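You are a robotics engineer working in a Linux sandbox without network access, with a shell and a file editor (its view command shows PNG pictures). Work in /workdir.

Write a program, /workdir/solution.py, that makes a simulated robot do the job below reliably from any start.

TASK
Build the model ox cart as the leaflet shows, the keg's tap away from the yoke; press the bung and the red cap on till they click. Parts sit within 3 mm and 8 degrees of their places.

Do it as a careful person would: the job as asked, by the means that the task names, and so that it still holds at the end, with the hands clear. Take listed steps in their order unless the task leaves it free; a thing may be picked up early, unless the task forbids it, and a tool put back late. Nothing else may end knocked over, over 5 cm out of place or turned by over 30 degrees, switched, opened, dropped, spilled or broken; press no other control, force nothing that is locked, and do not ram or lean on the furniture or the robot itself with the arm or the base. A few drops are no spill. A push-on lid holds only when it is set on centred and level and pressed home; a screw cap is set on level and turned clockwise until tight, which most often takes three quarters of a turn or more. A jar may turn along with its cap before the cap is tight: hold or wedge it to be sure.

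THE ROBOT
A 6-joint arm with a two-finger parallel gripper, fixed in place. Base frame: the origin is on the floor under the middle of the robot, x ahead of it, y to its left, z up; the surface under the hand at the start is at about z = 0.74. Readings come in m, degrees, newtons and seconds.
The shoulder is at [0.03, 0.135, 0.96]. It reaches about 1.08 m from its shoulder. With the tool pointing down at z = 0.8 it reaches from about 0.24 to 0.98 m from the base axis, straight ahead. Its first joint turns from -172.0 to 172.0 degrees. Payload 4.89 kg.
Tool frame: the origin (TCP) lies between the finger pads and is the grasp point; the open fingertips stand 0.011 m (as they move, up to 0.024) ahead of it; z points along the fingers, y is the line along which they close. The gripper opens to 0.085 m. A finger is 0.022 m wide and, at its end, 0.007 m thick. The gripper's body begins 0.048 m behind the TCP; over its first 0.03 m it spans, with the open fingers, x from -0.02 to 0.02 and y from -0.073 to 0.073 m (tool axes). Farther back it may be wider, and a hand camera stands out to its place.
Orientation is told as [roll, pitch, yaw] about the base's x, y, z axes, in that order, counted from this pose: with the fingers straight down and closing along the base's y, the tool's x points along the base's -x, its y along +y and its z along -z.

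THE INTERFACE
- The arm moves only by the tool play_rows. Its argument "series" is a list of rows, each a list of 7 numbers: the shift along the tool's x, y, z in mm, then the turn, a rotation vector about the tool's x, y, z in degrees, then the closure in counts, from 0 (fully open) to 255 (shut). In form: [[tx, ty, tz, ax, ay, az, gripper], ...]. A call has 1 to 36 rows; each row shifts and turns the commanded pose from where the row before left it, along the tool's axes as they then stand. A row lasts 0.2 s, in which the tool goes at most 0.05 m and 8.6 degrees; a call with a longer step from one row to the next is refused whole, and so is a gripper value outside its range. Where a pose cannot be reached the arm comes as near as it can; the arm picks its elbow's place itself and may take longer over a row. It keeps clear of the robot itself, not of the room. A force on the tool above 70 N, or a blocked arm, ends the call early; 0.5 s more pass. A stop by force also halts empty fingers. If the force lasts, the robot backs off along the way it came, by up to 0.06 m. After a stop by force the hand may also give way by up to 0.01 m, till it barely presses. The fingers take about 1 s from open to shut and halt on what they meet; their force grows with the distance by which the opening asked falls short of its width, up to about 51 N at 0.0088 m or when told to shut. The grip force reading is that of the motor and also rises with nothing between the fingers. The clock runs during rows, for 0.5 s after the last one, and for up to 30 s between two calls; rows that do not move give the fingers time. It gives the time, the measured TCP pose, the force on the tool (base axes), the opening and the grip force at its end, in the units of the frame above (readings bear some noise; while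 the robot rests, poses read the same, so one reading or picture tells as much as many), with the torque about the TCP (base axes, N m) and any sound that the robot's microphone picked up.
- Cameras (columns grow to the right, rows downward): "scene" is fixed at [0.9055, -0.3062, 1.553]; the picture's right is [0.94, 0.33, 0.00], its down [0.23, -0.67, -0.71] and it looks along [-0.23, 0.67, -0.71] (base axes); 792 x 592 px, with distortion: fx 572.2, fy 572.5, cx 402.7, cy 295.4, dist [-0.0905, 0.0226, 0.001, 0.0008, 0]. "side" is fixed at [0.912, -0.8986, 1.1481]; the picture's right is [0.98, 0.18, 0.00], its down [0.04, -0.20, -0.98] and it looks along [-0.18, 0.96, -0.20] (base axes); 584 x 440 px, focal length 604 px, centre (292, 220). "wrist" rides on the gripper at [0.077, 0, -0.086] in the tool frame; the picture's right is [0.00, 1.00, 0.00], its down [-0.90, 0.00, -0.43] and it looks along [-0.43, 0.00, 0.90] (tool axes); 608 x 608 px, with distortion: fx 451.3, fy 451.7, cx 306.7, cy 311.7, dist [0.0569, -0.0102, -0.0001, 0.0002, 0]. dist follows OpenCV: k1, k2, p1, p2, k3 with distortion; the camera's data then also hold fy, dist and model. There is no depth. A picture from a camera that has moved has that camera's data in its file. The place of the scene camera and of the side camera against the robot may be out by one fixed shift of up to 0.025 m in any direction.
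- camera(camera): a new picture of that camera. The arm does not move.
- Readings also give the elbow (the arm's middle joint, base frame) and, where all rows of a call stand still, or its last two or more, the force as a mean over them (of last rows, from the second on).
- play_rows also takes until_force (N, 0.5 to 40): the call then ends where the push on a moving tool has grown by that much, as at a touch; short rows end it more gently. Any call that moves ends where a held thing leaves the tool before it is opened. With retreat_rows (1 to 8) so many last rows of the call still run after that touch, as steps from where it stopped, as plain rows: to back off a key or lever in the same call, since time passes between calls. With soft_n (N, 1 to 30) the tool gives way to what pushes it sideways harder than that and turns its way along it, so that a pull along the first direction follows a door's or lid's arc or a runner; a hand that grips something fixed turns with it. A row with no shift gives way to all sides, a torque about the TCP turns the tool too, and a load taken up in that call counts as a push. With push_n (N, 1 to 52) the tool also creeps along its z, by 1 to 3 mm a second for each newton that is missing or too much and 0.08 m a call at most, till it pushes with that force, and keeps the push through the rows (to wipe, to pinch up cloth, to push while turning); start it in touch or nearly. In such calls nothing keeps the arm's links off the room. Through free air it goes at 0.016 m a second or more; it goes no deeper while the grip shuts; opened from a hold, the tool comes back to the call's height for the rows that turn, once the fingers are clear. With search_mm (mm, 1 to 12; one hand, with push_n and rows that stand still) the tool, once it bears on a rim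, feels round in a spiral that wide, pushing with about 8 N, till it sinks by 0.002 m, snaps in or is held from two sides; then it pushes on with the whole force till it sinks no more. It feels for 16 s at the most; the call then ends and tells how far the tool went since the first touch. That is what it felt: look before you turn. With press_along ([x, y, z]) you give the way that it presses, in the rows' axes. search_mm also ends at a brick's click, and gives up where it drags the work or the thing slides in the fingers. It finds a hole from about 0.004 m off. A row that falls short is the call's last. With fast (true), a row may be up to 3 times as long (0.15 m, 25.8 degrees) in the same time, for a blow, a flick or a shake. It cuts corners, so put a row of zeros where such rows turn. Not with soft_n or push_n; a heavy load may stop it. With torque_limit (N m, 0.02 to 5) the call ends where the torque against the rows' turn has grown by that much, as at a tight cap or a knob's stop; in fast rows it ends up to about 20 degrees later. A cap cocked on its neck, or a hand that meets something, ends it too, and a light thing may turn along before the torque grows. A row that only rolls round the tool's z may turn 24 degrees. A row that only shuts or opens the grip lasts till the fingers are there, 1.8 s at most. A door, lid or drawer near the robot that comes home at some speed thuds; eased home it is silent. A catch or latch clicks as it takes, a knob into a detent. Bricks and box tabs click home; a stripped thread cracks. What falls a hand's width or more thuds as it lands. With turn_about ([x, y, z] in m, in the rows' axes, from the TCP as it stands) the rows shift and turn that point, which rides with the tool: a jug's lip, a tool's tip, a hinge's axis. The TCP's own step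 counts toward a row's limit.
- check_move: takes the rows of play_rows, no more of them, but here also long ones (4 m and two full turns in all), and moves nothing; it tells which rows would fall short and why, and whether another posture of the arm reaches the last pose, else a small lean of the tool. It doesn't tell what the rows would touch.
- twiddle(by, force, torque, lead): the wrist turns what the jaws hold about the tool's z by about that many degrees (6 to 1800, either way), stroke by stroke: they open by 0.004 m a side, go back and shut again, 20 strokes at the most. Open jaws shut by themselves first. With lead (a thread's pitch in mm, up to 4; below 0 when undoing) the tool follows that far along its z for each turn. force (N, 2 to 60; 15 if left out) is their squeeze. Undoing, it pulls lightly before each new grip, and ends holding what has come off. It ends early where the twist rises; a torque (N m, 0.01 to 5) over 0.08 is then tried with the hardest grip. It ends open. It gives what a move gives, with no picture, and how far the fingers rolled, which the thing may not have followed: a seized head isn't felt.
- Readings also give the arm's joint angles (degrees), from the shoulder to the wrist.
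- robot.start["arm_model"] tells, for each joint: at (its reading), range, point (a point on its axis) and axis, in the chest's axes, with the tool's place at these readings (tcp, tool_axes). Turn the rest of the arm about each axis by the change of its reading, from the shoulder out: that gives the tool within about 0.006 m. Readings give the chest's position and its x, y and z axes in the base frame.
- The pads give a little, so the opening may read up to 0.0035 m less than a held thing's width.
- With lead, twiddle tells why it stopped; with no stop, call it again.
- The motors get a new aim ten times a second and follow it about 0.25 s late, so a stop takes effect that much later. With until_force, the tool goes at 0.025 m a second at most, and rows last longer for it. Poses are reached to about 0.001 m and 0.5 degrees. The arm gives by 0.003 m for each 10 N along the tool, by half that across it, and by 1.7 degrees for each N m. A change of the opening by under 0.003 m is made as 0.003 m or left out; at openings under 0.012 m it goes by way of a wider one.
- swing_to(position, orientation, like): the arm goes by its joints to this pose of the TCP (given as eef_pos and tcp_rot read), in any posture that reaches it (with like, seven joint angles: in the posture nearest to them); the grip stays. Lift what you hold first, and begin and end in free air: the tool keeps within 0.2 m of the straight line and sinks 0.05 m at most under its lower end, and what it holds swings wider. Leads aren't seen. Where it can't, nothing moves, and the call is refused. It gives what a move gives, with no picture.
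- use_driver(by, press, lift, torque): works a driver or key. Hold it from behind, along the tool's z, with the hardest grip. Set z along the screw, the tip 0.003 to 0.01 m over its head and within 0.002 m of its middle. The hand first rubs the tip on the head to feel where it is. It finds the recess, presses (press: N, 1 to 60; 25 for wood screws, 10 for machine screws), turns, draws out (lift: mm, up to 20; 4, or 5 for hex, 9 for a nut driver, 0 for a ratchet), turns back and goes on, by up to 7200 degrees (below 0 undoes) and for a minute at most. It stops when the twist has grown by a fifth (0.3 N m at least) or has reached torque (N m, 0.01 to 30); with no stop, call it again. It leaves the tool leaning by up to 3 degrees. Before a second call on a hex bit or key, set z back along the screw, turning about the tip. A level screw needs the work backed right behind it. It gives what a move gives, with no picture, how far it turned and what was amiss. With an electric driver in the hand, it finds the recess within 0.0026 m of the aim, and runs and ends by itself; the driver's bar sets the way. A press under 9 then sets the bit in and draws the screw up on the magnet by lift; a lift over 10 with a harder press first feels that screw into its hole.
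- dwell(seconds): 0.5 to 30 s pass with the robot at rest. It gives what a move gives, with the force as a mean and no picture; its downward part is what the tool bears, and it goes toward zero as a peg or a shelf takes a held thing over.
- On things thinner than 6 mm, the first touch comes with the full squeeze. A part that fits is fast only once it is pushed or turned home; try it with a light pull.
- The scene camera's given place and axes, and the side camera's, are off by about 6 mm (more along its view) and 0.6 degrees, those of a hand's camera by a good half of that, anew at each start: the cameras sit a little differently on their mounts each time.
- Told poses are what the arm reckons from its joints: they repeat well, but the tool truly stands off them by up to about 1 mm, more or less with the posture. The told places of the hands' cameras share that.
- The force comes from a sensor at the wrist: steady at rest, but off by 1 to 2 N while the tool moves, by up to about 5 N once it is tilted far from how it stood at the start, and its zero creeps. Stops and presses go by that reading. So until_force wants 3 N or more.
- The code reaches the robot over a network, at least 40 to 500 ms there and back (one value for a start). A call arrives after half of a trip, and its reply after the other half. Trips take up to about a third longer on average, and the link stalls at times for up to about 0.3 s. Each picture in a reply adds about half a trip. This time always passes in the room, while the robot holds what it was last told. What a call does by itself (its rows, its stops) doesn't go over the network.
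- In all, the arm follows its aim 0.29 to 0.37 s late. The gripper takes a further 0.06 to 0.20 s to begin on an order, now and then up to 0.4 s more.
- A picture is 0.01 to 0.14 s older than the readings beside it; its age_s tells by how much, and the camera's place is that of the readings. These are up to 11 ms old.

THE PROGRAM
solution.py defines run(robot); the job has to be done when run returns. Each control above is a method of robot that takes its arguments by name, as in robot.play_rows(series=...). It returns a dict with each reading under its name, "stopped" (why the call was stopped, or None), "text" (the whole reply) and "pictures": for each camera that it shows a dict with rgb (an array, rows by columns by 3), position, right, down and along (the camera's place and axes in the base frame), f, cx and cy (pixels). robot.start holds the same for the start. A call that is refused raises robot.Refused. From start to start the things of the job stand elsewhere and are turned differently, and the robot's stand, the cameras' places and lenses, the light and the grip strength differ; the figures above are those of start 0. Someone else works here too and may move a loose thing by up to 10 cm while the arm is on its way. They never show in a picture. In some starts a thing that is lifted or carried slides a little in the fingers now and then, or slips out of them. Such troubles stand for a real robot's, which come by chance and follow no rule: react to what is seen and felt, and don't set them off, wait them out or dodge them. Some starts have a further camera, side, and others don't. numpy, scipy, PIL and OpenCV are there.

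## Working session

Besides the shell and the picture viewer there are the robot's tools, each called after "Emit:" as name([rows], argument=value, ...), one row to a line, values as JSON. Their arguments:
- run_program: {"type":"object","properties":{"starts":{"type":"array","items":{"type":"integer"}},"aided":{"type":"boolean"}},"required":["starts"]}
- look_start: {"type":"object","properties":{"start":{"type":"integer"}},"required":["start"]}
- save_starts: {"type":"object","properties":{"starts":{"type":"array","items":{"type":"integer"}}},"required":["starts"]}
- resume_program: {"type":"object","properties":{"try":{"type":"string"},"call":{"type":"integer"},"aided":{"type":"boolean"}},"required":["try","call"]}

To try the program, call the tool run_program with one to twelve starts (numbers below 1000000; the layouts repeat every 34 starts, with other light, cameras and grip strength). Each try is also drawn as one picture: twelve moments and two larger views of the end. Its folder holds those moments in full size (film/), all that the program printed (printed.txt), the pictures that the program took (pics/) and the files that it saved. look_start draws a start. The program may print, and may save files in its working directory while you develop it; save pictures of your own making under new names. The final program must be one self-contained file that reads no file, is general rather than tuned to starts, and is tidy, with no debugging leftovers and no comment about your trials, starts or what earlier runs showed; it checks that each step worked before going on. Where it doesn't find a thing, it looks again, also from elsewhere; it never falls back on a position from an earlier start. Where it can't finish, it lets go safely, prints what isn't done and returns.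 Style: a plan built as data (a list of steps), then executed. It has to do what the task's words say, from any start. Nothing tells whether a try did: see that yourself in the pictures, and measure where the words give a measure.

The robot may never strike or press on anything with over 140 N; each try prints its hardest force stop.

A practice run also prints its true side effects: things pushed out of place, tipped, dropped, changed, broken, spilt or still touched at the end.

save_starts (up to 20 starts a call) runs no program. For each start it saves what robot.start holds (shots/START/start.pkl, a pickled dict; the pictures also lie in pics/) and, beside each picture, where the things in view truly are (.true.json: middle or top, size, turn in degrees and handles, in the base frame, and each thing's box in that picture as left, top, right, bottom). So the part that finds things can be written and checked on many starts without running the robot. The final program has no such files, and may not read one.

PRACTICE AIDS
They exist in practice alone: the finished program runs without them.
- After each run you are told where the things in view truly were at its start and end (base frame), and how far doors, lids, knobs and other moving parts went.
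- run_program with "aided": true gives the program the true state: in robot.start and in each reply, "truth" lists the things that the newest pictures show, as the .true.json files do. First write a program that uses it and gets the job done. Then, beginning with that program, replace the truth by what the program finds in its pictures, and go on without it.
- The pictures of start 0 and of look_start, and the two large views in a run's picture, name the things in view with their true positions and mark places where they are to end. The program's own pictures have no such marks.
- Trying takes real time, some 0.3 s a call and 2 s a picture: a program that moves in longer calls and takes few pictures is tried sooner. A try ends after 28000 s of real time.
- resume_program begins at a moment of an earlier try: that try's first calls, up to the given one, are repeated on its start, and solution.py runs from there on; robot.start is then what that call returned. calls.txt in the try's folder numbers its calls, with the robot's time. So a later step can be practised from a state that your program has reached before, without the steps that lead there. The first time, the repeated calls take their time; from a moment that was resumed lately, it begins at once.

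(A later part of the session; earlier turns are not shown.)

Emit:
run_program(starts=[19,20,22,23,25,26], aided=true)

```text
start 19: the program ran to its end; ended at 392 s after 150 calls; force stops 0; side effects: none; picture: runs/021_start19/film.png
truly, at the start (base frame, m): cart frame middle [0.431, 0.516, 0.803], turned -142.0 degrees; cart wheel middle [0.185, 0.59, 0.805], turned -36.0 degrees; linchpin middle [0.326, 0.702, 0.746], turned 178.0 degrees; cart wheel middle [0.23, 0.651, 0.805], turned -36.0 degrees; linchpin middle [0.253, 0.733, 0.746], turned -169.0 degrees; stake middle [0.302, 0.902, 0.799], turned -8.0 degrees; stake middle [0.352, 0.895, 0.799], turned -8.0 degrees; stake middle [0.401, 0.888, 0.799], turned -8.0 degrees; stake middle [0.296, 0.852, 0.799], turned -8.0 degrees; stake middle [0.345, 0.845, 0.799], turned -8.0 degrees; stake middle [0.395, 0.838, 0.799], turned -8.0 degrees; keg saddle middle [0.661, 0.506, 0.747], turned -116.0 degrees; keg saddle middle [0.702, 0.52, 0.756], turned -143.0 degrees; little keg middle [0.616, 0.456, 0.768], turned 164.0 degrees; yoke middle [0.814, 0.246, 0.788], turned -49.0 degrees; bung middle [0.852, 0.2, 0.749], turned 66.0 degrees
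truly, at the end (base frame, m): 
fit wheel: the arm was stopped on its way
fit wheel: the arm was stopped on its way
fit wheel: the arm was stopped on its way
fit wheel: the arm was stopped on its way
Not done: fit wheel, fit wheel, fit pin, fit pin, fit saddle, fit saddle, fit keg, fit bung, press bung, check cart, fit stake, fit stake, fit stake, fit stake, fit stake, fit stake, fit yoke, fit cap, press cap, check cart

start 20: the program ran to its end; ended at 3474 s after 1574 calls; force stops 0; side effects: none; picture: runs/021_start20/film.png
truly, at the start (base frame, m): cart frame middle [0.558, 0.396, 0.803], turned -53.0 degrees; cart wheel middle [0.305, 0.504, 0.805], turned -45.0 degrees; linchpin middle [0.256, 0.645, 0.746], turned -61.0 degrees; cart wheel middle [0.359, 0.557, 0.805], turned -45.0 degrees; linchpin middle [0.665, 0.592, 0.746], turned 141.0 degrees; stake middle [0.393, 0.829, 0.799], turned -33.0 degrees; stake middle [0.435, 0.801, 0.799], turned -33.0 degrees; stake middle [0.477, 0.774, 0.799], turned -33.0 degrees; stake middle [0.366, 0.787, 0.799], turned -33.0 degrees; stake middle [0.408, 0.759, 0.799], turned -33.0 degrees; stake middle [0.45, 0.732, 0.799], turned -33.0 degrees; keg saddle middle [0.725, 0.071, 0.756], turned 71.0 degrees; keg saddle middle [0.992, 0.247, 0.756], turned 60.0 degrees; little keg middle [0.849, 0.258, 0.787], turned -39.0 degrees; yoke middle [0.931, 0.126, 0.788], turned -39.0 degrees; bung middle [0.923, 0.313, 0.749], turned -150.0 degrees
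truly, at the end (base frame, m): cart frame middle [0.519, 0.468, 0.803], turned -45.0 degrees; cart wheel middle [0.44, 0.452, 0.817], turned 135.0 degrees; linchpin middle [0.423, 0.435, 0.825], turned 104.0 degrees; cart wheel middle [0.534, 0.547, 0.817], turned 136.0 degrees; linchpin middle [0.551, 0.565, 0.825], turned -23.0 degrees; stake middle [0.546, 0.519, 0.847], turned 45.0 degrees; stake middle [0.516, 0.529, 0.875], turned 30.0 degrees; stake middle [0.471, 0.573, 0.875], turned 85.0 degrees; stake middle [0.504, 0.425, 0.875], turned -83.0 degrees; stake middle [0.482, 0.453, 0.85], turned -119.0 degrees; stake middle [0.429, 0.583, 0.762], turned 54.0 degrees; keg saddle middle [0.467, 0.519, 0.849], turned 136.0 degrees; keg saddle middle [0.507, 0.48, 0.849], turned 135.0 degrees; little keg middle [0.478, 0.507, 0.88], turned -45.0 degrees; yoke middle [0.615, 0.373, 0.84], turned -45.0 degrees; bung middle [0.578, 0.446, 0.853], turned 161.0 degrees
fit pin: the arm was stopped on its way
fit saddle: let go on purpose
fit bung: let go on purpose
fit bung: a bung is not to be seen
fit bung: a bung is not to be seen
fit bung: a bung is not to be seen
fit stake: let go on purpose
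fit stake: a stake is not to be seen
fit stake: a stake is not to be seen
fit stake: a stake is not to be seen
fit yoke: let go on purpose
fit yoke: the arm was stopped on its way
fit cap: let go on purpose
check cart: the keg is out of place
check cart: the stake is out of place
fit stake: the stake is not where it was
fit stake: the stake is not where it was
check cart: the stake is out of place
fit stake: the hand can't get at the stake
fit stake: the hand can't get at the stake
fit stake: the hand can't get at the stake
fit stake: the hand can't get at the stake
check cart: the stake is out of place
check cart: the stake is out of place
fit stake: the hand can't get at the stake
fit stake: the hand can't get at the stake
fit stake: the hand can't get at the stake
fit stake: the hand can't get at the stake
Not done: skip bung, skip stake, skip stake, skip stake

start 22: the program ran to its end; ended at 783 s after 270 calls; force stops 0; side effects: none; picture: runs/021_start22/film.png
truly, at the start (base frame, m): cart frame middle [0.447, 0.435, 0.803], turned -46.0 degrees; cart wheel middle [0.189, 0.579, 0.805], turned -51.0 degrees; linchpin middle [0.373, 0.722, 0.746], turned 168.0 degrees; cart wheel middle [0.248, 0.626, 0.805], turned -51.0 degrees; linchpin middle [0.519, 0.644, 0.746], turned -46.0 degrees; stake middle [0.388, 0.887, 0.799], turned -28.0 degrees; stake middle [0.432, 0.864, 0.799], turned -28.0 degrees; stake middle [0.477, 0.84, 0.799], turned -28.0 degrees; stake middle [0.365, 0.843, 0.799], turned -28.0 degrees; stake middle [0.409, 0.82, 0.799], turned -28.0 degrees; stake middle [0.453, 0.796, 0.799], turned -28.0 degrees; keg saddle middle [0.658, 0.119, 0.756], turned 143.0 degrees; keg saddle middle [0.683,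 0.439, 0.756], turned 105.0 degrees; little keg middle [0.588, 0.21, 0.768], turned 131.0 degrees; yoke middle [0.831, 0.202, 0.788], turned -45.0 degrees; bung middle [0.876, 0.171, 0.749], turned -159.0 degrees
truly, at the end (base frame, m): cart frame middle [0.447, 0.435, 0.803], turned -46.0 degrees; cart wheel middle [0.367, 0.421, 0.817], turned 134.0 degrees; linchpin middle [0.351, 0.404, 0.825], turned 129.0 degrees; cart wheel middle [0.464, 0.514, 0.817], turned 134.0 degrees; linchpin middle [0.481, 0.531, 0.825], turned -180.0 degrees; stake middle [0.388, 0.887, 0.799], turned -28.0 degrees; stake middle [0.432, 0.864, 0.799], turned -28.0 degrees; stake middle [0.477, 0.84, 0.799], turned -28.0 degrees; stake middle [0.365, 0.843, 0.799], turned -28.0 degrees; stake middle [0.409, 0.82, 0.799], turned -28.0 degrees; stake middle [0.453, 0.796, 0.799], turned -28.0 degrees; keg saddle middle [0.396, 0.488, 0.849], turned -46.0 degrees; keg saddle middle [0.472, 0.444, 0.763], turned -128.0 degrees; little keg middle [0.588, 0.21, 0.768], turned 131.0 degrees; yoke middle [0.831, 0.202, 0.788], turned -45.0 degrees; bung middle [0.876, 0.171, 0.749], turned -159.0 degrees
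fit pin: let go on purpose
fit saddle: let go on purpose
fit saddle: the hand can't get at the saddle
fit saddle: the hand can't get at the saddle
fit saddle: the hand can't get at the saddle
fit saddle: the hand can't get at the saddle
Not done: fit saddle, fit keg, fit bung, press bung, check cart, fit stake, fit stake, fit stake, fit stake, fit stake, fit stake, fit yoke, fit cap, press cap, check cart

start 23: the program ran to its end; ended at 3368 s after 1306 calls; force stops 0; side effects: none; picture: runs/021_start23/film.png
truly, at the start (base frame, m): cart frame middle [0.633, 0.453, 0.803], turned -45.0 degrees; cart wheel middle [0.333, 0.567, 0.805], turned -25.0 degrees; linchpin middle [0.486, 0.573, 0.746], turned 122.0 degrees; cart wheel middle [0.365, 0.636, 0.805], turned -25.0 degrees; linchpin middle [0.599, 0.785, 0.746], turned 132.0 degrees; stake middle [0.39, 0.797, 0.799], turned -39.0 degrees; stake middle [0.429, 0.766, 0.799], turned -39.0 degrees; stake middle [0.468, 0.735, 0.799], turned -39.0 degrees; stake middle [0.359, 0.758, 0.799], turned -39.0 degrees; stake middle [0.398, 0.727, 0.799], turned -39.0 degrees; stake middle [0.437, 0.696, 0.799], turned -39.0 degrees; keg saddle middle [1.019, 0.112, 0.756], turned 131.0 degrees; keg saddle middle [0.722, 0.2, 0.747], turned -6.0 degrees; little keg middle [0.851, 0.34, 0.788], turned 85.0 degrees; yoke middle [0.937, 0.166, 0.788], turned -45.0 degrees; bung middle [1.028, 0.201, 0.749], turned -56.0 degrees
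truly, at the end (base frame, m): cart frame middle [0.634, 0.448, 0.803], turned -44.0 degrees; cart wheel middle [0.555, 0.431, 0.817], turned -44.0 degrees; linchpin middle [0.493, 0.475, 0.763], turned -164.0 degrees; cart wheel middle [0.649, 0.527, 0.817], turned 136.0 degrees; linchpin middle [0.538, 0.413, 0.825], turned 91.0 degrees; stake middle [0.676, 0.464, 0.875], turned -29.0 degrees; stake middle [0.631, 0.509, 0.875], turned 46.0 degrees; stake middle [0.585, 0.553, 0.875], turned -30.0 degrees; stake middle [0.619, 0.406, 0.875], turned -30.0 degrees; stake middle [0.573, 0.45, 0.875], turned 46.0 degrees; stake middle [0.475, 0.612, 0.784], turned -26.0 degrees; keg saddle middle [0.582, 0.499, 0.849], turned 136.0 degrees; keg saddle middle [0.622, 0.46, 0.849], turned 136.0 degrees; little keg middle [0.593, 0.488, 0.88], turned -45.0 degrees; yoke middle [0.827, 0.376, 0.758], turned 135.0 degrees; bung middle [0.686, 0.418, 0.853], turned -147.0 degrees
fit wheel: the frame is not where it was
fit pin: the pin is not in its place
fit pin: the pin is not in its place
fit pin: let go on purpose
fit pin: the arm was stopped on its way
fit saddle: let go on purpose
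fit saddle: the hand can't get at the saddle
fit bung: the bung is not where it was
fit bung: the bung is not where it was
fit bung: let go on purpose
fit bung: a bung is not to be seen
fit stake: let go on purpose
fit stake: a stake is not to be seen
fit stake: a stake is not to be seen
fit stake: a stake is not to be seen
fit yoke: let go on purpose
fit yoke: the hand can't get at the yoke
fit yoke: the hand can't get at the yoke
fit yoke: the hand can't get at the yoke
Not done: skip pin, skip bung, skip stake, fit yoke, fit cap, press cap, check cart

start 25: the program ran to its end; ended at 2329 s after 1089 calls; force stops 0; side effects: ox bung on the floor; picture: runs/021_start25/film.png
truly, at the start (base frame, m): cart frame middle [0.577, 0.522, 0.803], turned -48.0 degrees; cart wheel middle [0.296, 0.608, 0.805], turned -45.0 degrees; linchpin middle [0.418, 0.433, 0.746], turned -162.0 degrees; cart wheel middle [0.349, 0.662, 0.805], turned -45.0 degrees; linchpin middle [0.591, 0.707, 0.746], turned 31.0 degrees; stake middle [0.376, 0.87, 0.799], turned -8.0 degrees; stake middle [0.426, 0.864, 0.799], turned -8.0 degrees; stake middle [0.475, 0.857, 0.799], turned -8.0 degrees; stake middle [0.369, 0.821, 0.799], turned -8.0 degrees; stake middle [0.419, 0.814, 0.799], turned -8.0 degrees; stake middle [0.469, 0.808, 0.799], turned -8.0 degrees; keg saddle middle [0.877, 0.414, 0.756], turned 74.0 degrees; keg saddle middle [0.64, 0.209, 0.756], turned 143.0 degrees; little keg middle [0.798, 0.376, 0.787], turned -45.0 degrees; yoke middle [0.866, 0.237, 0.788], turned -45.0 degrees; bung middle [0.616, 0.272, 0.749], turned -59.0 degrees
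truly, at the end (base frame, m): cart frame middle [0.578, 0.522, 0.803], turned -48.0 degrees; cart wheel middle [0.498, 0.511, 0.817], turned 132.0 degrees; linchpin middle [0.479, 0.496, 0.825], turned 161.0 degrees; cart wheel middle [0.598, 0.601, 0.817], turned 132.0 degrees; linchpin middle [0.615, 0.617, 0.825], turned -94.0 degrees; stake middle [0.621, 0.536, 0.875], turned -168.0 degrees; stake middle [0.559, 0.481, 0.875], turned -78.0 degrees; stake middle [0.578, 0.584, 0.875], turned -33.0 degrees; stake middle [0.517, 0.529, 0.875], turned 42.0 degrees; stake middle [0.536, 0.631, 0.875], turned -33.0 degrees; stake middle [0.47, 0.684, 0.784], turned 71.0 degrees; keg saddle middle [0.529, 0.577, 0.849], turned -48.0 degrees; keg saddle middle [0.566, 0.534, 0.849], turned -48.0 degrees; little keg middle [0.54, 0.565, 0.88], turned -49.0 degrees; yoke middle [0.667, 0.421, 0.84], turned 132.0 degrees; bung middle [0.512, 0.359, 0.009], turned 98.0 degrees
fit pin: there is no free way for the arm
fit saddle: let go on purpose
fit bung: let go on purpose
fit bung: a bung is not to be seen
fit bung: a bung is not to be seen
fit bung: a bung is not to be seen
fit stake: let go on purpose
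fit stake: a stake is not to be seen
fit stake: a stake is not to be seen
fit stake: a stake is not to be seen
fit yoke: let go on purpose
fit cap: let go on purpose
fit cap: the cap is not where it was
fit cap: the cap is not where it was
fit cap: the cap is not where it was
Not done: skip bung, skip stake, fit cap, press cap, check cart

start 26: the program ran to its end; ended at 2937 s after 1267 calls; force stops 0; side effects: none; picture: runs/021_start26/film.png
truly, at the start (base frame, m): cart frame middle [0.477, 0.457, 0.803], turned -52.0 degrees; cart wheel middle [0.189, 0.535, 0.805], turned -43.0 degrees; linchpin middle [0.112, 0.669, 0.746], turned 59.0 degrees; cart wheel middle [0.241, 0.591, 0.805], turned -43.0 degrees; linchpin middle [0.073, 0.6, 0.746], turned 126.0 degrees; stake middle [0.239, 0.802, 0.799], turned -39.0 degrees; stake middle [0.278, 0.771, 0.799], turned -39.0 degrees; stake middle [0.317, 0.74, 0.799], turned -39.0 degrees; stake middle [0.208, 0.763, 0.799], turned -39.0 degrees; stake middle [0.247, 0.732, 0.799], turned -39.0 degrees; stake middle [0.286, 0.701, 0.799], turned -39.0 degrees; keg saddle middle [0.831, 0.235, 0.756], turned 20.0 degrees; keg saddle middle [0.691, 0.388, 0.756], turned -47.0 degrees; little keg middle [0.502, 0.156, 0.768], turned 56.0 degrees; yoke middle [0.76, 0.131, 0.788], turned -45.0 degrees; bung middle [0.601, 0.128, 0.749], turned 101.0 degrees
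truly, at the end (base frame, m): cart frame middle [0.477, 0.457, 0.803], turned -52.0 degrees; cart wheel middle [0.397, 0.451, 0.817], turned 128.0 degrees; linchpin middle [0.556, 0.711, 0.747], turned 161.0 degrees; cart wheel middle [0.502, 0.534, 0.817], turned 129.0 degrees; linchpin middle [0.378, 0.435, 0.825], turned 85.0 degrees; stake middle [0.521, 0.468, 0.875], turned -36.0 degrees; stake middle [0.481, 0.517, 0.875], turned 39.0 degrees; stake middle [0.441, 0.568, 0.875], turned -21.0 degrees; stake middle [0.457, 0.418, 0.875], turned -36.0 degrees; stake middle [0.417, 0.467, 0.875], turned 38.0 degrees; stake middle [0.352, 0.567, 0.784], turned -35.0 degrees; keg saddle middle [0.467, 0.471, 0.849], turned 129.0 degrees; keg saddle middle [0.432, 0.515, 0.849], turned 129.0 degrees; little keg middle [0.442, 0.503, 0.88], turned -51.0 degrees; yoke middle [0.273, 0.342, 0.812], turned -176.0 degrees; bung middle [0.45, 0.493, 0.913], turned -12.0 degrees
fit pin: let go on purpose
fit pin: a pin is not to be seen
fit pin: a pin is not to be seen
fit pin: a pin is not to be seen
fit saddle: let go on purpose
fit bung: let go on purpose
fit stake: let go on purpose
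fit stake: a stake is not to be seen
fit stake: a stake is not to be seen
fit stake: a stake is not to be seen
fit yoke: let go on purpose
fit yoke: the yoke is not in its place
fit yoke: the yoke is not where it was
fit yoke: the yoke is not where it was
Not done: skip pin, skip stake, fit yoke, fit cap, press cap, check cart
```

```bash
cd /workdir; ls; wc -l src/*.py; cat lg.sh; cat env.sh; ls tries 2>/dev/null | tail -30
```

```text
build.py
chaos.py
dev.py
e1.py
ed.py
env.sh
exp1.py
exp2.py
exp3.py
exp_common.py
fake.py
fit_frame.py
fit_joint.py
fit_pad.py
fit_parts.py
gt.py
gt2.py
lg.sh
log.txt
mem.py
mv.py
pics
runs
rv.py
score.py
shapefit.py
sheet.py
shots
solution.py
src
src_v1
src_v2
src_v3
src_v4
start0
t1.py
t10.py
t11.py
t12.py
t13.py
t14.py
t15.py
t16.py
t17.py
t18.py
t19.py
t2.py
t20.py
t21.py
t22.py
t23.py
t24.py
t25.py
t26.py
t27.py
t28.py
t29.py
t3.py
t30.py
t31.py
t32.py
t33.py
t34.py
t35.py
t36.py
t37.py
t38.py
t4.py
t5.py
t6.py
t7.py
t8.py
t9.py
truth.py
v
   151 src/a_geo.py
   204 src/b_shape.py
   218 src/c_models.py
   179 src/d_view.py
   231 src/e_find.py
   183 src/f_arm.py
   260 src/g_grasp.py
   296 src/h_scene.py
   395 src/i_job.py
    90 src/z_dev.py
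  2207 total
#!/bin/bash
# lg.sh run from to [grep -v pattern]
f=$(ls -d runs/$(printf %03d ${1%%_*})_start$( [[ $1 == *_* ]] && echo ${1##*_} || echo '*') | head -1)/log.txt
awk -v a=$2 -v b=$3 '{n=substr($1,2)+0; if(n>=a&&n<=b)print}' $f | grep -v "feel 40 False\|feel 15 False\|${4:-zzzz}" | sed 's/array(//g; s/  */ /g; s/\[ /[/g' | cut -c1-${W:-170}
export OMP_NUM_THREADS=1 OPENBLAS_NUM_THREADS=1
```

```bash
cd /workdir; cat src/i_job.py
```

```text
# ---------------------------------------------------------------- the job

# A part's place is given in its host's frame, and out is the shift from which it comes in.
Step = namedtuple("Step", "action kind host place out", defaults=[None] * 4)

PLAN = [
    Step("survey", "table"),
    *[Step("fit", "wheel", "frame", lying(Y, at=(-45, 67 * side, 78)), 61 * side * Y) for side in (1, -1)],
    *[Step("fit", "pin", "frame", pose((-45, 91.8 * side, 85.8)), 28 * Z) for side in (1, -1)],
    *[Step("fit", "saddle", "frame", pose((x, 0, 104)), 17 * Z) for x in (-73, -17)],
    Step("fit", "keg", "frame", pose((-45, 0, 140)), 20 * Z),
    Step("fit", "bung", "keg", pose((0, 0, 28.5)), 16 * Z),
    Step("press", "bung"),
    Step("check", "cart"),
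    *[Step("fit", "stake", "frame", pose((x, y, 104)), 18 * Z) for x, y in STAKE_HOLES],
    Step("fit", "yoke", "frame", pose((135.4, 0, 104)), 28 * Z),
    Step("fit", "cap", "frame", pose((135.4, 0, 118)), 16 * Z),
    Step("press", "cap"),
    Step("check", "cart"),
]

# How far short of its place a part may be let go: it drops in by itself, or is pressed home afterwards.
SHORT = {"wheel": 2, "pin": 10, "saddle": 4, "keg": 3.5, "bung": 5, "stake": 5, "yoke": 5, "cap": 5}
PRESSED = [step.kind for step in PLAN if step.action == "press"]
# By how much a host may have moved since it was last seen, along and about the base's axes.
PLAY = {**dict.fromkeys(("frame", *RACKS), (1.5, 1.5, 0.2, 0.1, 0.1, 1)), "keg": (0.7, 0.7, 0.3, 2, 2, 0.7)}
STAND_OFF, TRIES = 42, 10


def squared(T, pinch):
    """A part's pose in the hand once the pads have centred it and turned it square to them."""
    axis = T[:3, :3] @ pinch.axis
    T = pivoted(T, swing(axis, np.sign(axis[1]) * Y), np.array(pinch.centre, float))
    return shifted(T, -apply(T, pinch.centre)[1] * Y)


def hover(site, stance):
    """The tool pose at which the held part is looked at before it goes to a site."""
    return shifted(stance.tool, site.out + 14 * unit(site.out))


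class Builder:
    """Carries out the steps of the plan. For each step that is done, done holds the part that it dealt with."""

    def __init__(self, robot):
        self.scene = Scene(robot)
        self.arm, self.done, self.move, self.shunned = self.scene.arm, {}, None, []

    def host(self, step):
        return self.scene.all(step.host)[0]

    def goal(self, step):
        T = self.host(step).T
        return T @ step.place, T[:3, :3] @ step.out

    def undo(self, part):
        """Counts a part as loose again."""
        self.done, part.host = {number: thing for number, thing in self.done.items() if thing is not part}, None

    # ---- handling one part

    def take(self, part):
        scene, arm, stance, grasp = self.scene, self.arm, self.move.take, self.move.grasp
        part.T, before = nearest_alike(part.kind, part.T, stance.tool @ inv(grasp.T)), shifted(stance.tool, STAND_OFF * stance.way)
        if scene.room().clearance(before, arm.opening) < 8 or arm.opening < stance.opening:
            arm.open_to(stance.opening)
        scene.travel(before, 40)
        if not scene.refit(part, [scene.look()], (1.5, 1.5, 0.4, 1, 1, 3), scene.bodies(part)):
            if part.host:
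                part.host.doubted = True
            part.doubted = True
            raise Setback(f"the {part.kind} is not where it was")
        tool = part.T @ grasp.T
        arm.open_to(stance.opening)
        arm.line(shifted(tool, STAND_OFF * stance.way))
        stopped = arm.feel(tool, 8) and apart(arm.at, tool)[0] > 2
        part.host, arm.clicked = None, False
        if not stopped:
            arm.shut()
        if stopped or not (8 if grasp.pinch.rough else grasp.pinch.width - 4.5) < arm.opening < grasp.pinch.width + 2:
            arm.open_to(stance.opening)
            arm.line(shifted(tool, STAND_OFF * stance.way))
            self.shunned.append(tool)
            raise Setback(f"the fingers did not get hold of the {part.kind}")
        scene.held, scene.in_hand = part, squared(inv(arm.at) @ part.T, grasp.pinch)
        if arm.feel(shifted(arm.aim, self.move.origin.out), 40, 4):
            raise Setback(f"the {part.kind} did not come along")

    def holds(self):
        return self.arm.opening > min(self.move.grasp.pinch.width / 2, 8)

    def sight(self, view):
        """Corrects the pose of the held part, which may have slid in the fingers, and tells whether it was seen."""
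        scene, shape, pivot = self.scene, self.scene.held.shape, np.array(self.move.grasp.pinch.centre, float)
        others, was = scene.bodies(*scene.family(scene.held)), view.tool @ scene.in_hand
        across, trials = view.tool[:3, 1], []
        down = axes(across * across[2] - Z, across)
        for x, tip in sorted(itertools.product((0, -5, 5), (0, -12, 12, -25, 25)), key=np.linalg.norm):
            for z in (0, 3, -4, 8):
                T = shifted(pivoted(was, turn(across, tip), pivot), down @ (x, 0, z))
                T = fit(shape, T, [view], stiffness((0.8, 0.3, 4, 0.7, 5, 0.7), down), others, (12, 8, 5, 3, 2), pivot=pivot)
                trials.append((agreement(shape, T, [view], others)[0] - np.linalg.norm((x, z, tip / 3)) / 150, T))
            value, T = max(trials, key=lambda t: t[0])
            if value > 0.62:
                break
        if value < 0.3:
            return False
        slide = offset(was, T, pivot)
        if np.linalg.norm(slide[:3]) < 2.2 and np.linalg.norm(slide[3:]) < 5:
            T = fit(shape, T, [view], stiffness((0.17, 0.3, 0.17, 0.7, 1, 0.7), down), others, (3, 2), was, pivot)
        scene.in_hand = inv(view.tool) @ T
        return True

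    def tool_for(self, goal):
        return nearest_alike(self.scene.held.kind, goal, self.arm.aim @ self.scene.in_hand) @ inv(self.scene.in_hand)

    def line_up(self, step):
        """From a picture of the held part and its host: the tool pose that puts the part in its place."""
        scene, view, host, part = self.scene, self.scene.look(), self.host(step), self.scene.held
        if not self.sight(view):
            raise Setback(f"the {part.kind} is not to be seen in the hand")
        if not scene.refit(host, [view], PLAY[host.kind], scene.bodies(host) + [(part.shape, view.tool @ scene.in_hand)], (6, 4, 3, 2)):
            host.doubted = True
            raise Setback(f"the {host.kind} is not where it was")
        tool = self.tool_for(self.goal(step)[0])
        if scene.room().clearance(tool, self.arm.opening) < -1.5:
            raise Setback(f"the {part.kind} has slid too far in the fingers")
        return tool

    def let_go(self, stance):
        scene, arm, part = self.scene, self.arm, self.scene.held
        scene.move(part, arm.at @ scene.in_hand)
        scene.held = None
        arm.open_to(stance.opening)
        arm.feel(shifted(arm.aim, STAND_OFF * stance.way), 15, 5)

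    def slide_in(self, step, tool, force):
        """Slides the held part into its place, and tells how far short of it the part stops."""
        arm, way, free = self.arm, unit(self.goal(step)[1]), self.arm.force
        level = abs(way[2]) < 0.5
        if level:
            # A sideways push would move the light cart sooner than stop the hand, so the entry is checked by eye.
            arm.feel(shifted(tool, 0.65 * self.goal(step)[1]), force, 2)
            tool, before = self.line_up(step), tool
            if apart(tool, before)[0] > 4:
                return np.inf
            arm.aim = arm.at
            tool = shifted(arm.at, (tool - arm.at)[:3, 3] @ way * way)
        arm.feel(tool if level else shifted(tool, -2 * way), force, 2)
        if step.kind in PRESSED and step.host not in RACKS:
            # A catch springs back if it is let go half way, so it is pushed home while the fingers keep the part straight.
            for push in (12, 19, 26, 33, 40, 47, 54, 54, 54):
                if not arm.clicked and -1 < (arm.at - tool)[:3, 3] @ way < 9.5:
                    arm.bear(free + push * way)
            arm.play([arm.at] * 2)
        return (arm.at - tool)[:3, 3] @ way

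    def caught(self, step):
        """Tells whether the part that was taken last has clicked home. From then on it must not be pulled."""
        return step.kind in PRESSED and step.host not in RACKS and self.arm.clicked

    def insert(self, step):
        scene, arm, stance, out = self.scene, self.arm, self.move.put, self.goal(step)[1]
        scene.travel(hover(self.move.site, stance), 40)
        for force, aside in ((9, 0), (12, 1.4), (15, -1.4), (20, 0)):
            tool = self.line_up(step)
            away = (tool @ scene.in_hand)[:3, 3] - (tool @ scene.mount)[:3, 3]
            tool = shifted(tool, aside * unit(np.cross(np.cross(out, away), out)))
            arm.line(shifted(tool, out))
            try:
                if self.slide_in(step, tool, force) < SHORT[step.kind] and self.holds() or self.caught(step):
                    return self.let_go(stance)
            finally:
                if scene.held:
                    arm.feel(shifted(tool, out + 6 * unit(out)), 25, 4)
            if not self.holds():
                raise Setback(f"the {step.kind} slipped out")
        self.shunned.append(tool)
        raise Setback(f"the {step.kind} does not go in")

    def set_down(self, site, stance):
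        scene, arm = self.scene, self.arm
        scene.travel(hover(site, stance), 40)
        tool = stance.tool
        if not self.move.grasp.pinch.rough and self.sight(scene.look()):
            if scene.room().clearance(self.tool_for(site.T), arm.opening) > -1:
                tool = self.tool_for(site.T)
        arm.line(shifted(tool, site.out))
        arm.feel(shifted(tool, -2 * unit(site.out)), 7, 2)
        self.let_go(stance)

    def nudge(self, part):
        """Slides a part that can't be grasped further into the open, and tells whether there was a way to."""
        scene, arm = self.scene, self.arm
        for _, start, opening, shift in Corner(scene.room(part), part.shape, part.T, scene.known_table()).nudges():
            way_in = route(scene.room(), arm.aim, start, opening)
            if not way_in:
                continue
            arm.open_to(opening)
            arm.follow(way_in, 130)
            arm.shut()
            arm.feel(shifted(start, shift), 7, 4)
            arm.open_to(opening)
            scene.move(part, shifted(part.T, (arm.at - start)[:3, 3] * (1, 1, 0)))
            arm.feel(shifted(arm.aim, 25 * Z if opening and scene.room().clearance(shifted(arm.aim, 25 * Z), opening) > 0 else -5 * unit(shift)), 10)
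            return True
        return False

    def sits(self, step, part, views):
        """Tells whether the views show a part in its place or, if it is yet to be pressed, ready over it."""
        (home, out), others, proud = self.goal(step), self.scene.bodies(part), part.kind in PRESSED
        home, trials = nearest_alike(part.kind, home, part.T), []
        stiff = stiffness((2, 0.5, 0.5, 6, 1, 1) if part.kind == "keg" else (0.4, 0.4, 3, 3, 3, 2), home[:3, :3])
        for goal in [shifted(home, up * unit(out)) for up in ((0, 4, 8) if proud else [0])]:
            for start in (goal, part.T):
                T = fit(part.shape, start, views, stiff, others, (6, 4, 3, 2), goal, 0 * X)
                trials.append((merit(part.shape, T, views, others, self.scene.palette), T, goal))
        value, T, goal = max(trials, key=lambda t: t[0])
        if value > 0.35:
            self.scene.move(part, T)
        far, turned = apart(T, nearest_alike(part.kind, goal, T))
        most_far, most_turned = (4, 25) if proud else (2, 5.5) if part.kind == "keg" else (2.5, 7.5)
        return value > 0.35 and far < most_far and turned < most_turned

    def verify(self, step, part, views):
        """Tells whether a part sits right, looking again from close by if the given views leave a doubt."""
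        scene, host = self.scene, self.host(step)

        def shown(views):
            scene.refit(host, views, PLAY[host.kind], scene.bodies(host), (6, 4, 3, 2))
            return self.sits(step, part, views)

        return shown(views) or shown(scene.inspect(part) or [])

    def recover(self):
        """Empties the hand after a setback: puts a held part down, or notes where it fell."""
        scene, arm, part = self.scene, self.arm, self.scene.held
        arm.play([arm.at] * 3)
        if not part or not self.holds():
            if part:
                scene.held = None
                scene.move(part, pose(arm.at[:3, 3] * (1, 1, 0) + TABLE * Z) @ RESTS[part.kind][0])
            arm.feel(shifted(arm.aim, 15 * Z), 10, 5)
            return
        try:
            self.set_down(self.move.origin, self.move.take)
        except Setback:
            arm.play([arm.at] * 3)
            if self.holds():
                arm.feel(shifted(arm.aim, (TABLE - arm.aim[2, 3]) * Z), 5, 5)
                self.let_go(self.move.take)
            else:
                self.recover()

    # ---- the steps

    def survey(self, number, step):
        self.scene.survey()

    def stops(self, step, part, room):
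        """Sites for a regrasp: on the bare table, and in the empty seats of the racks."""
        scene, kind = self.scene, part.kind
        sites = [Site(room, kind, pose(place, turn(Z, yaw)) @ rest, LIFT, self.shunned)
                 for place in scene.free_places(part, 5 if kind == "keg" else 10)
                 for rest in STEADY_RESTS[kind] for yaw in range(0, 360, 45)]
        for rack, place in SEATS[kind] if kind in ("pin", "bung", "stake") else []:
            seat = step._replace(host=rack, place=place)
            if scene.all(rack) and all(apart(t.T, self.goal(seat)[0])[0] > 15 for t in scene.all(kind)):
                sites.append(Site(room, kind, *self.goal(seat), self.shunned, seat))
        return sites

    def plan_move(self, step, part, bearable):
        """The next move for a part, or None. A part that is in its place already is drawn out the way it came."""
        scene, (T, out) = self.scene, self.goal(step)
        room, off = scene.room(part), (part.T - T)[:3, 3]
        engaged = np.linalg.norm(np.cross(off, unit(out))) < 6 and np.linalg.norm(off) < np.linalg.norm(out)
        lies = shifted(part.T, max(0, TABLE - apply(part.T, part.shape.corners)[:, 2].min()) * Z)
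        for _ in range(6):
            here = Site(room, part.kind, lies, out if engaged else LIFT, self.shunned)
            there = Site(room, part.kind, T, out, self.shunned, step)
            move = shared_grasp(here, there)
            if not move or move.cost > bearable:
                move = first_move([here, *self.stops(step, part, room), there]) or move
            if not move:
                break
            lifted, load = shifted(move.take.tool, here.out), (part.shape, inv(move.grasp.T))
            if not route(scene.room(), self.arm.aim, shifted(move.take.tool, STAND_OFF * move.take.way), move.take.opening):
                self.shunned.append(move.take.tool)
            elif not route(room, lifted, hover(move.site, move.put), move.grasp.pinch.width, load):
                self.shunned.append(move.put.tool)
            else:
                return move

    def fit(self, number, step):
        scene = self.scene
        spares = [t for t in scene.all(step.kind) if t not in self.done.values()]
        spares.sort(key=lambda t: (bool(t.host), np.linalg.norm(t.middle - self.goal(step)[0][:3, 3])))
        for moves in range(6 + len(spares)):
            if not spares:
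                raise Setback(f"the hand can't get at the {step.kind}")
            part = spares[0]
            if not part.host or part.doubted:
                scene.locate(part)
            self.move = self.plan_move(step, part, 13 + 4 * moves)
            if not self.move:
                if part.host or not self.nudge(part):
                    spares.pop(0)
                continue
            self.take(part)
            target = self.move.site.step
            if not target:
                self.set_down(self.move.site, self.move.put)
                continue
            self.insert(target)
            if self.caught(target) or self.verify(target, part, [scene.look()]):
                part.host = self.host(target)
                if target is step:
                    return part
        raise Setback(f"the {step.kind} is not in its place")

    def press(self, number, step):
        """Presses a part home with the fingertips, unless it has clicked as it was fitted."""
        scene, arm, part, fitting = self.scene, self.arm, self.done[number - 1], PLAN[number - 1]
        if self.caught(fitting):
            return part
        room, over = scene.room(part), (fingertip(0) + 8) * Z
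        tools = [pose(apply(part.T, part.shape.hi * Z) + over, looking(yaw)) for yaw in range(0, 360, 15)]
        tool = min(tools, key=lambda T: arm.kinematics.strain(T) - min(room.clearance(T, 0), 10) + apart(T, arm.aim)[1] / 100)
        arm.open_to(40)
        scene.travel(shifted(tool, 20 * Z), 30)
        if not self.verify(fitting, part, [scene.look()]):
            self.undo(part)
            raise Setback(f"the {part.kind} is not where it was")
        home = nearest_alike(part.kind, self.goal(fitting)[0], part.T)
        top = apply(part.T, part.shape.hi * Z)
        lean = (apply(home, (part.shape.hi + (inv(home) @ part.T)[:3, 3]) * Z) - top) * (1, 1, 0)
        tool = pose(top + over + lean / 2, tool[:3, :3])
        scene.travel(shifted(tool, 10 * Z))
        arm.shut()
        arm.feel(shifted(tool, -17 * Z), 4, 2)
        if np.linalg.norm(lean) > 1.5:
            # A part that leans is stood up under a light touch; pressed as it is, it would shove its host aside.
            arm.play([shifted(arm.aim, lean * s) for s in np.linspace(0, 1, 8)], push_n=3)
            arm.aim = arm.at
        for force in (10, 20, 32, 44, 52, 52):
            if not arm.clicked:
                arm.play([arm.aim] * 7, push_n=force)
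        arm.aim = arm.at
        arm.line(shifted(arm.at, 60 * Z))
        arm.open_to(40)
        if not (self.caught(fitting) or self.verify(fitting, part, [scene.look()]) and apart(part.T, home)[0] < 2):
            raise Setback(f"the {part.kind} did not click")
        scene.move(part, home)
        return part

    def check(self, number, step):
        """Looks over what is fitted so far and has not clicked. The saddles are hidden, but the keg shows how they sit."""
        scene, frame = self.scene, self.scene.all("frame")[0]
        views = scene.views_of(frame, 4, 330, (0, 20))
        if not scene.refit(frame, views, PLAY["frame"], scene.bodies(frame)):
            frame.doubted = True
            raise Setback("the frame is not where it was")
        for n, part in sorted(self.done.items()):
            if PLAN[n].action == "fit" and part.kind not in ("saddle", *PRESSED) and not self.verify(PLAN[n], part, views):
                self.undo(part)
                raise Setback(f"the {part.kind} is out of place")

    def build(self):
        """Works through the plan, and returns the numbers of the steps that could not be done."""
        setbacks = [0] * len(PLAN)
        while True:
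            left = [n for n in range(len(PLAN)) if n not in self.done]
            if not left or setbacks[left[0]] >= TRIES:
                return left
            number, step = left[0], PLAN[left[0]]
            try:
                if setbacks[number] % 3 == 2 and self.scene.all("frame"):
                    self.scene.refresh()
                for thing in self.scene.things:
                    if thing.doubted and thing.kind in ("frame", "keg", *RACKS):
                        self.scene.locate(thing)
                self.done[number] = getattr(self, step.action)(number, step)
                self.shunned = []
            except Setback as setback:
                print(f"{step.action} {step.kind}: {setback}")
                setbacks[number] += 1
                with contextlib.suppress(Setback):
                    self.recover()


def run(robot):
    left = Builder(robot).build()
    print("Not done: " + ", ".join(f"{PLAN[n].action} {PLAN[n].kind}" for n in left) if left else "The ox cart is built.")
```

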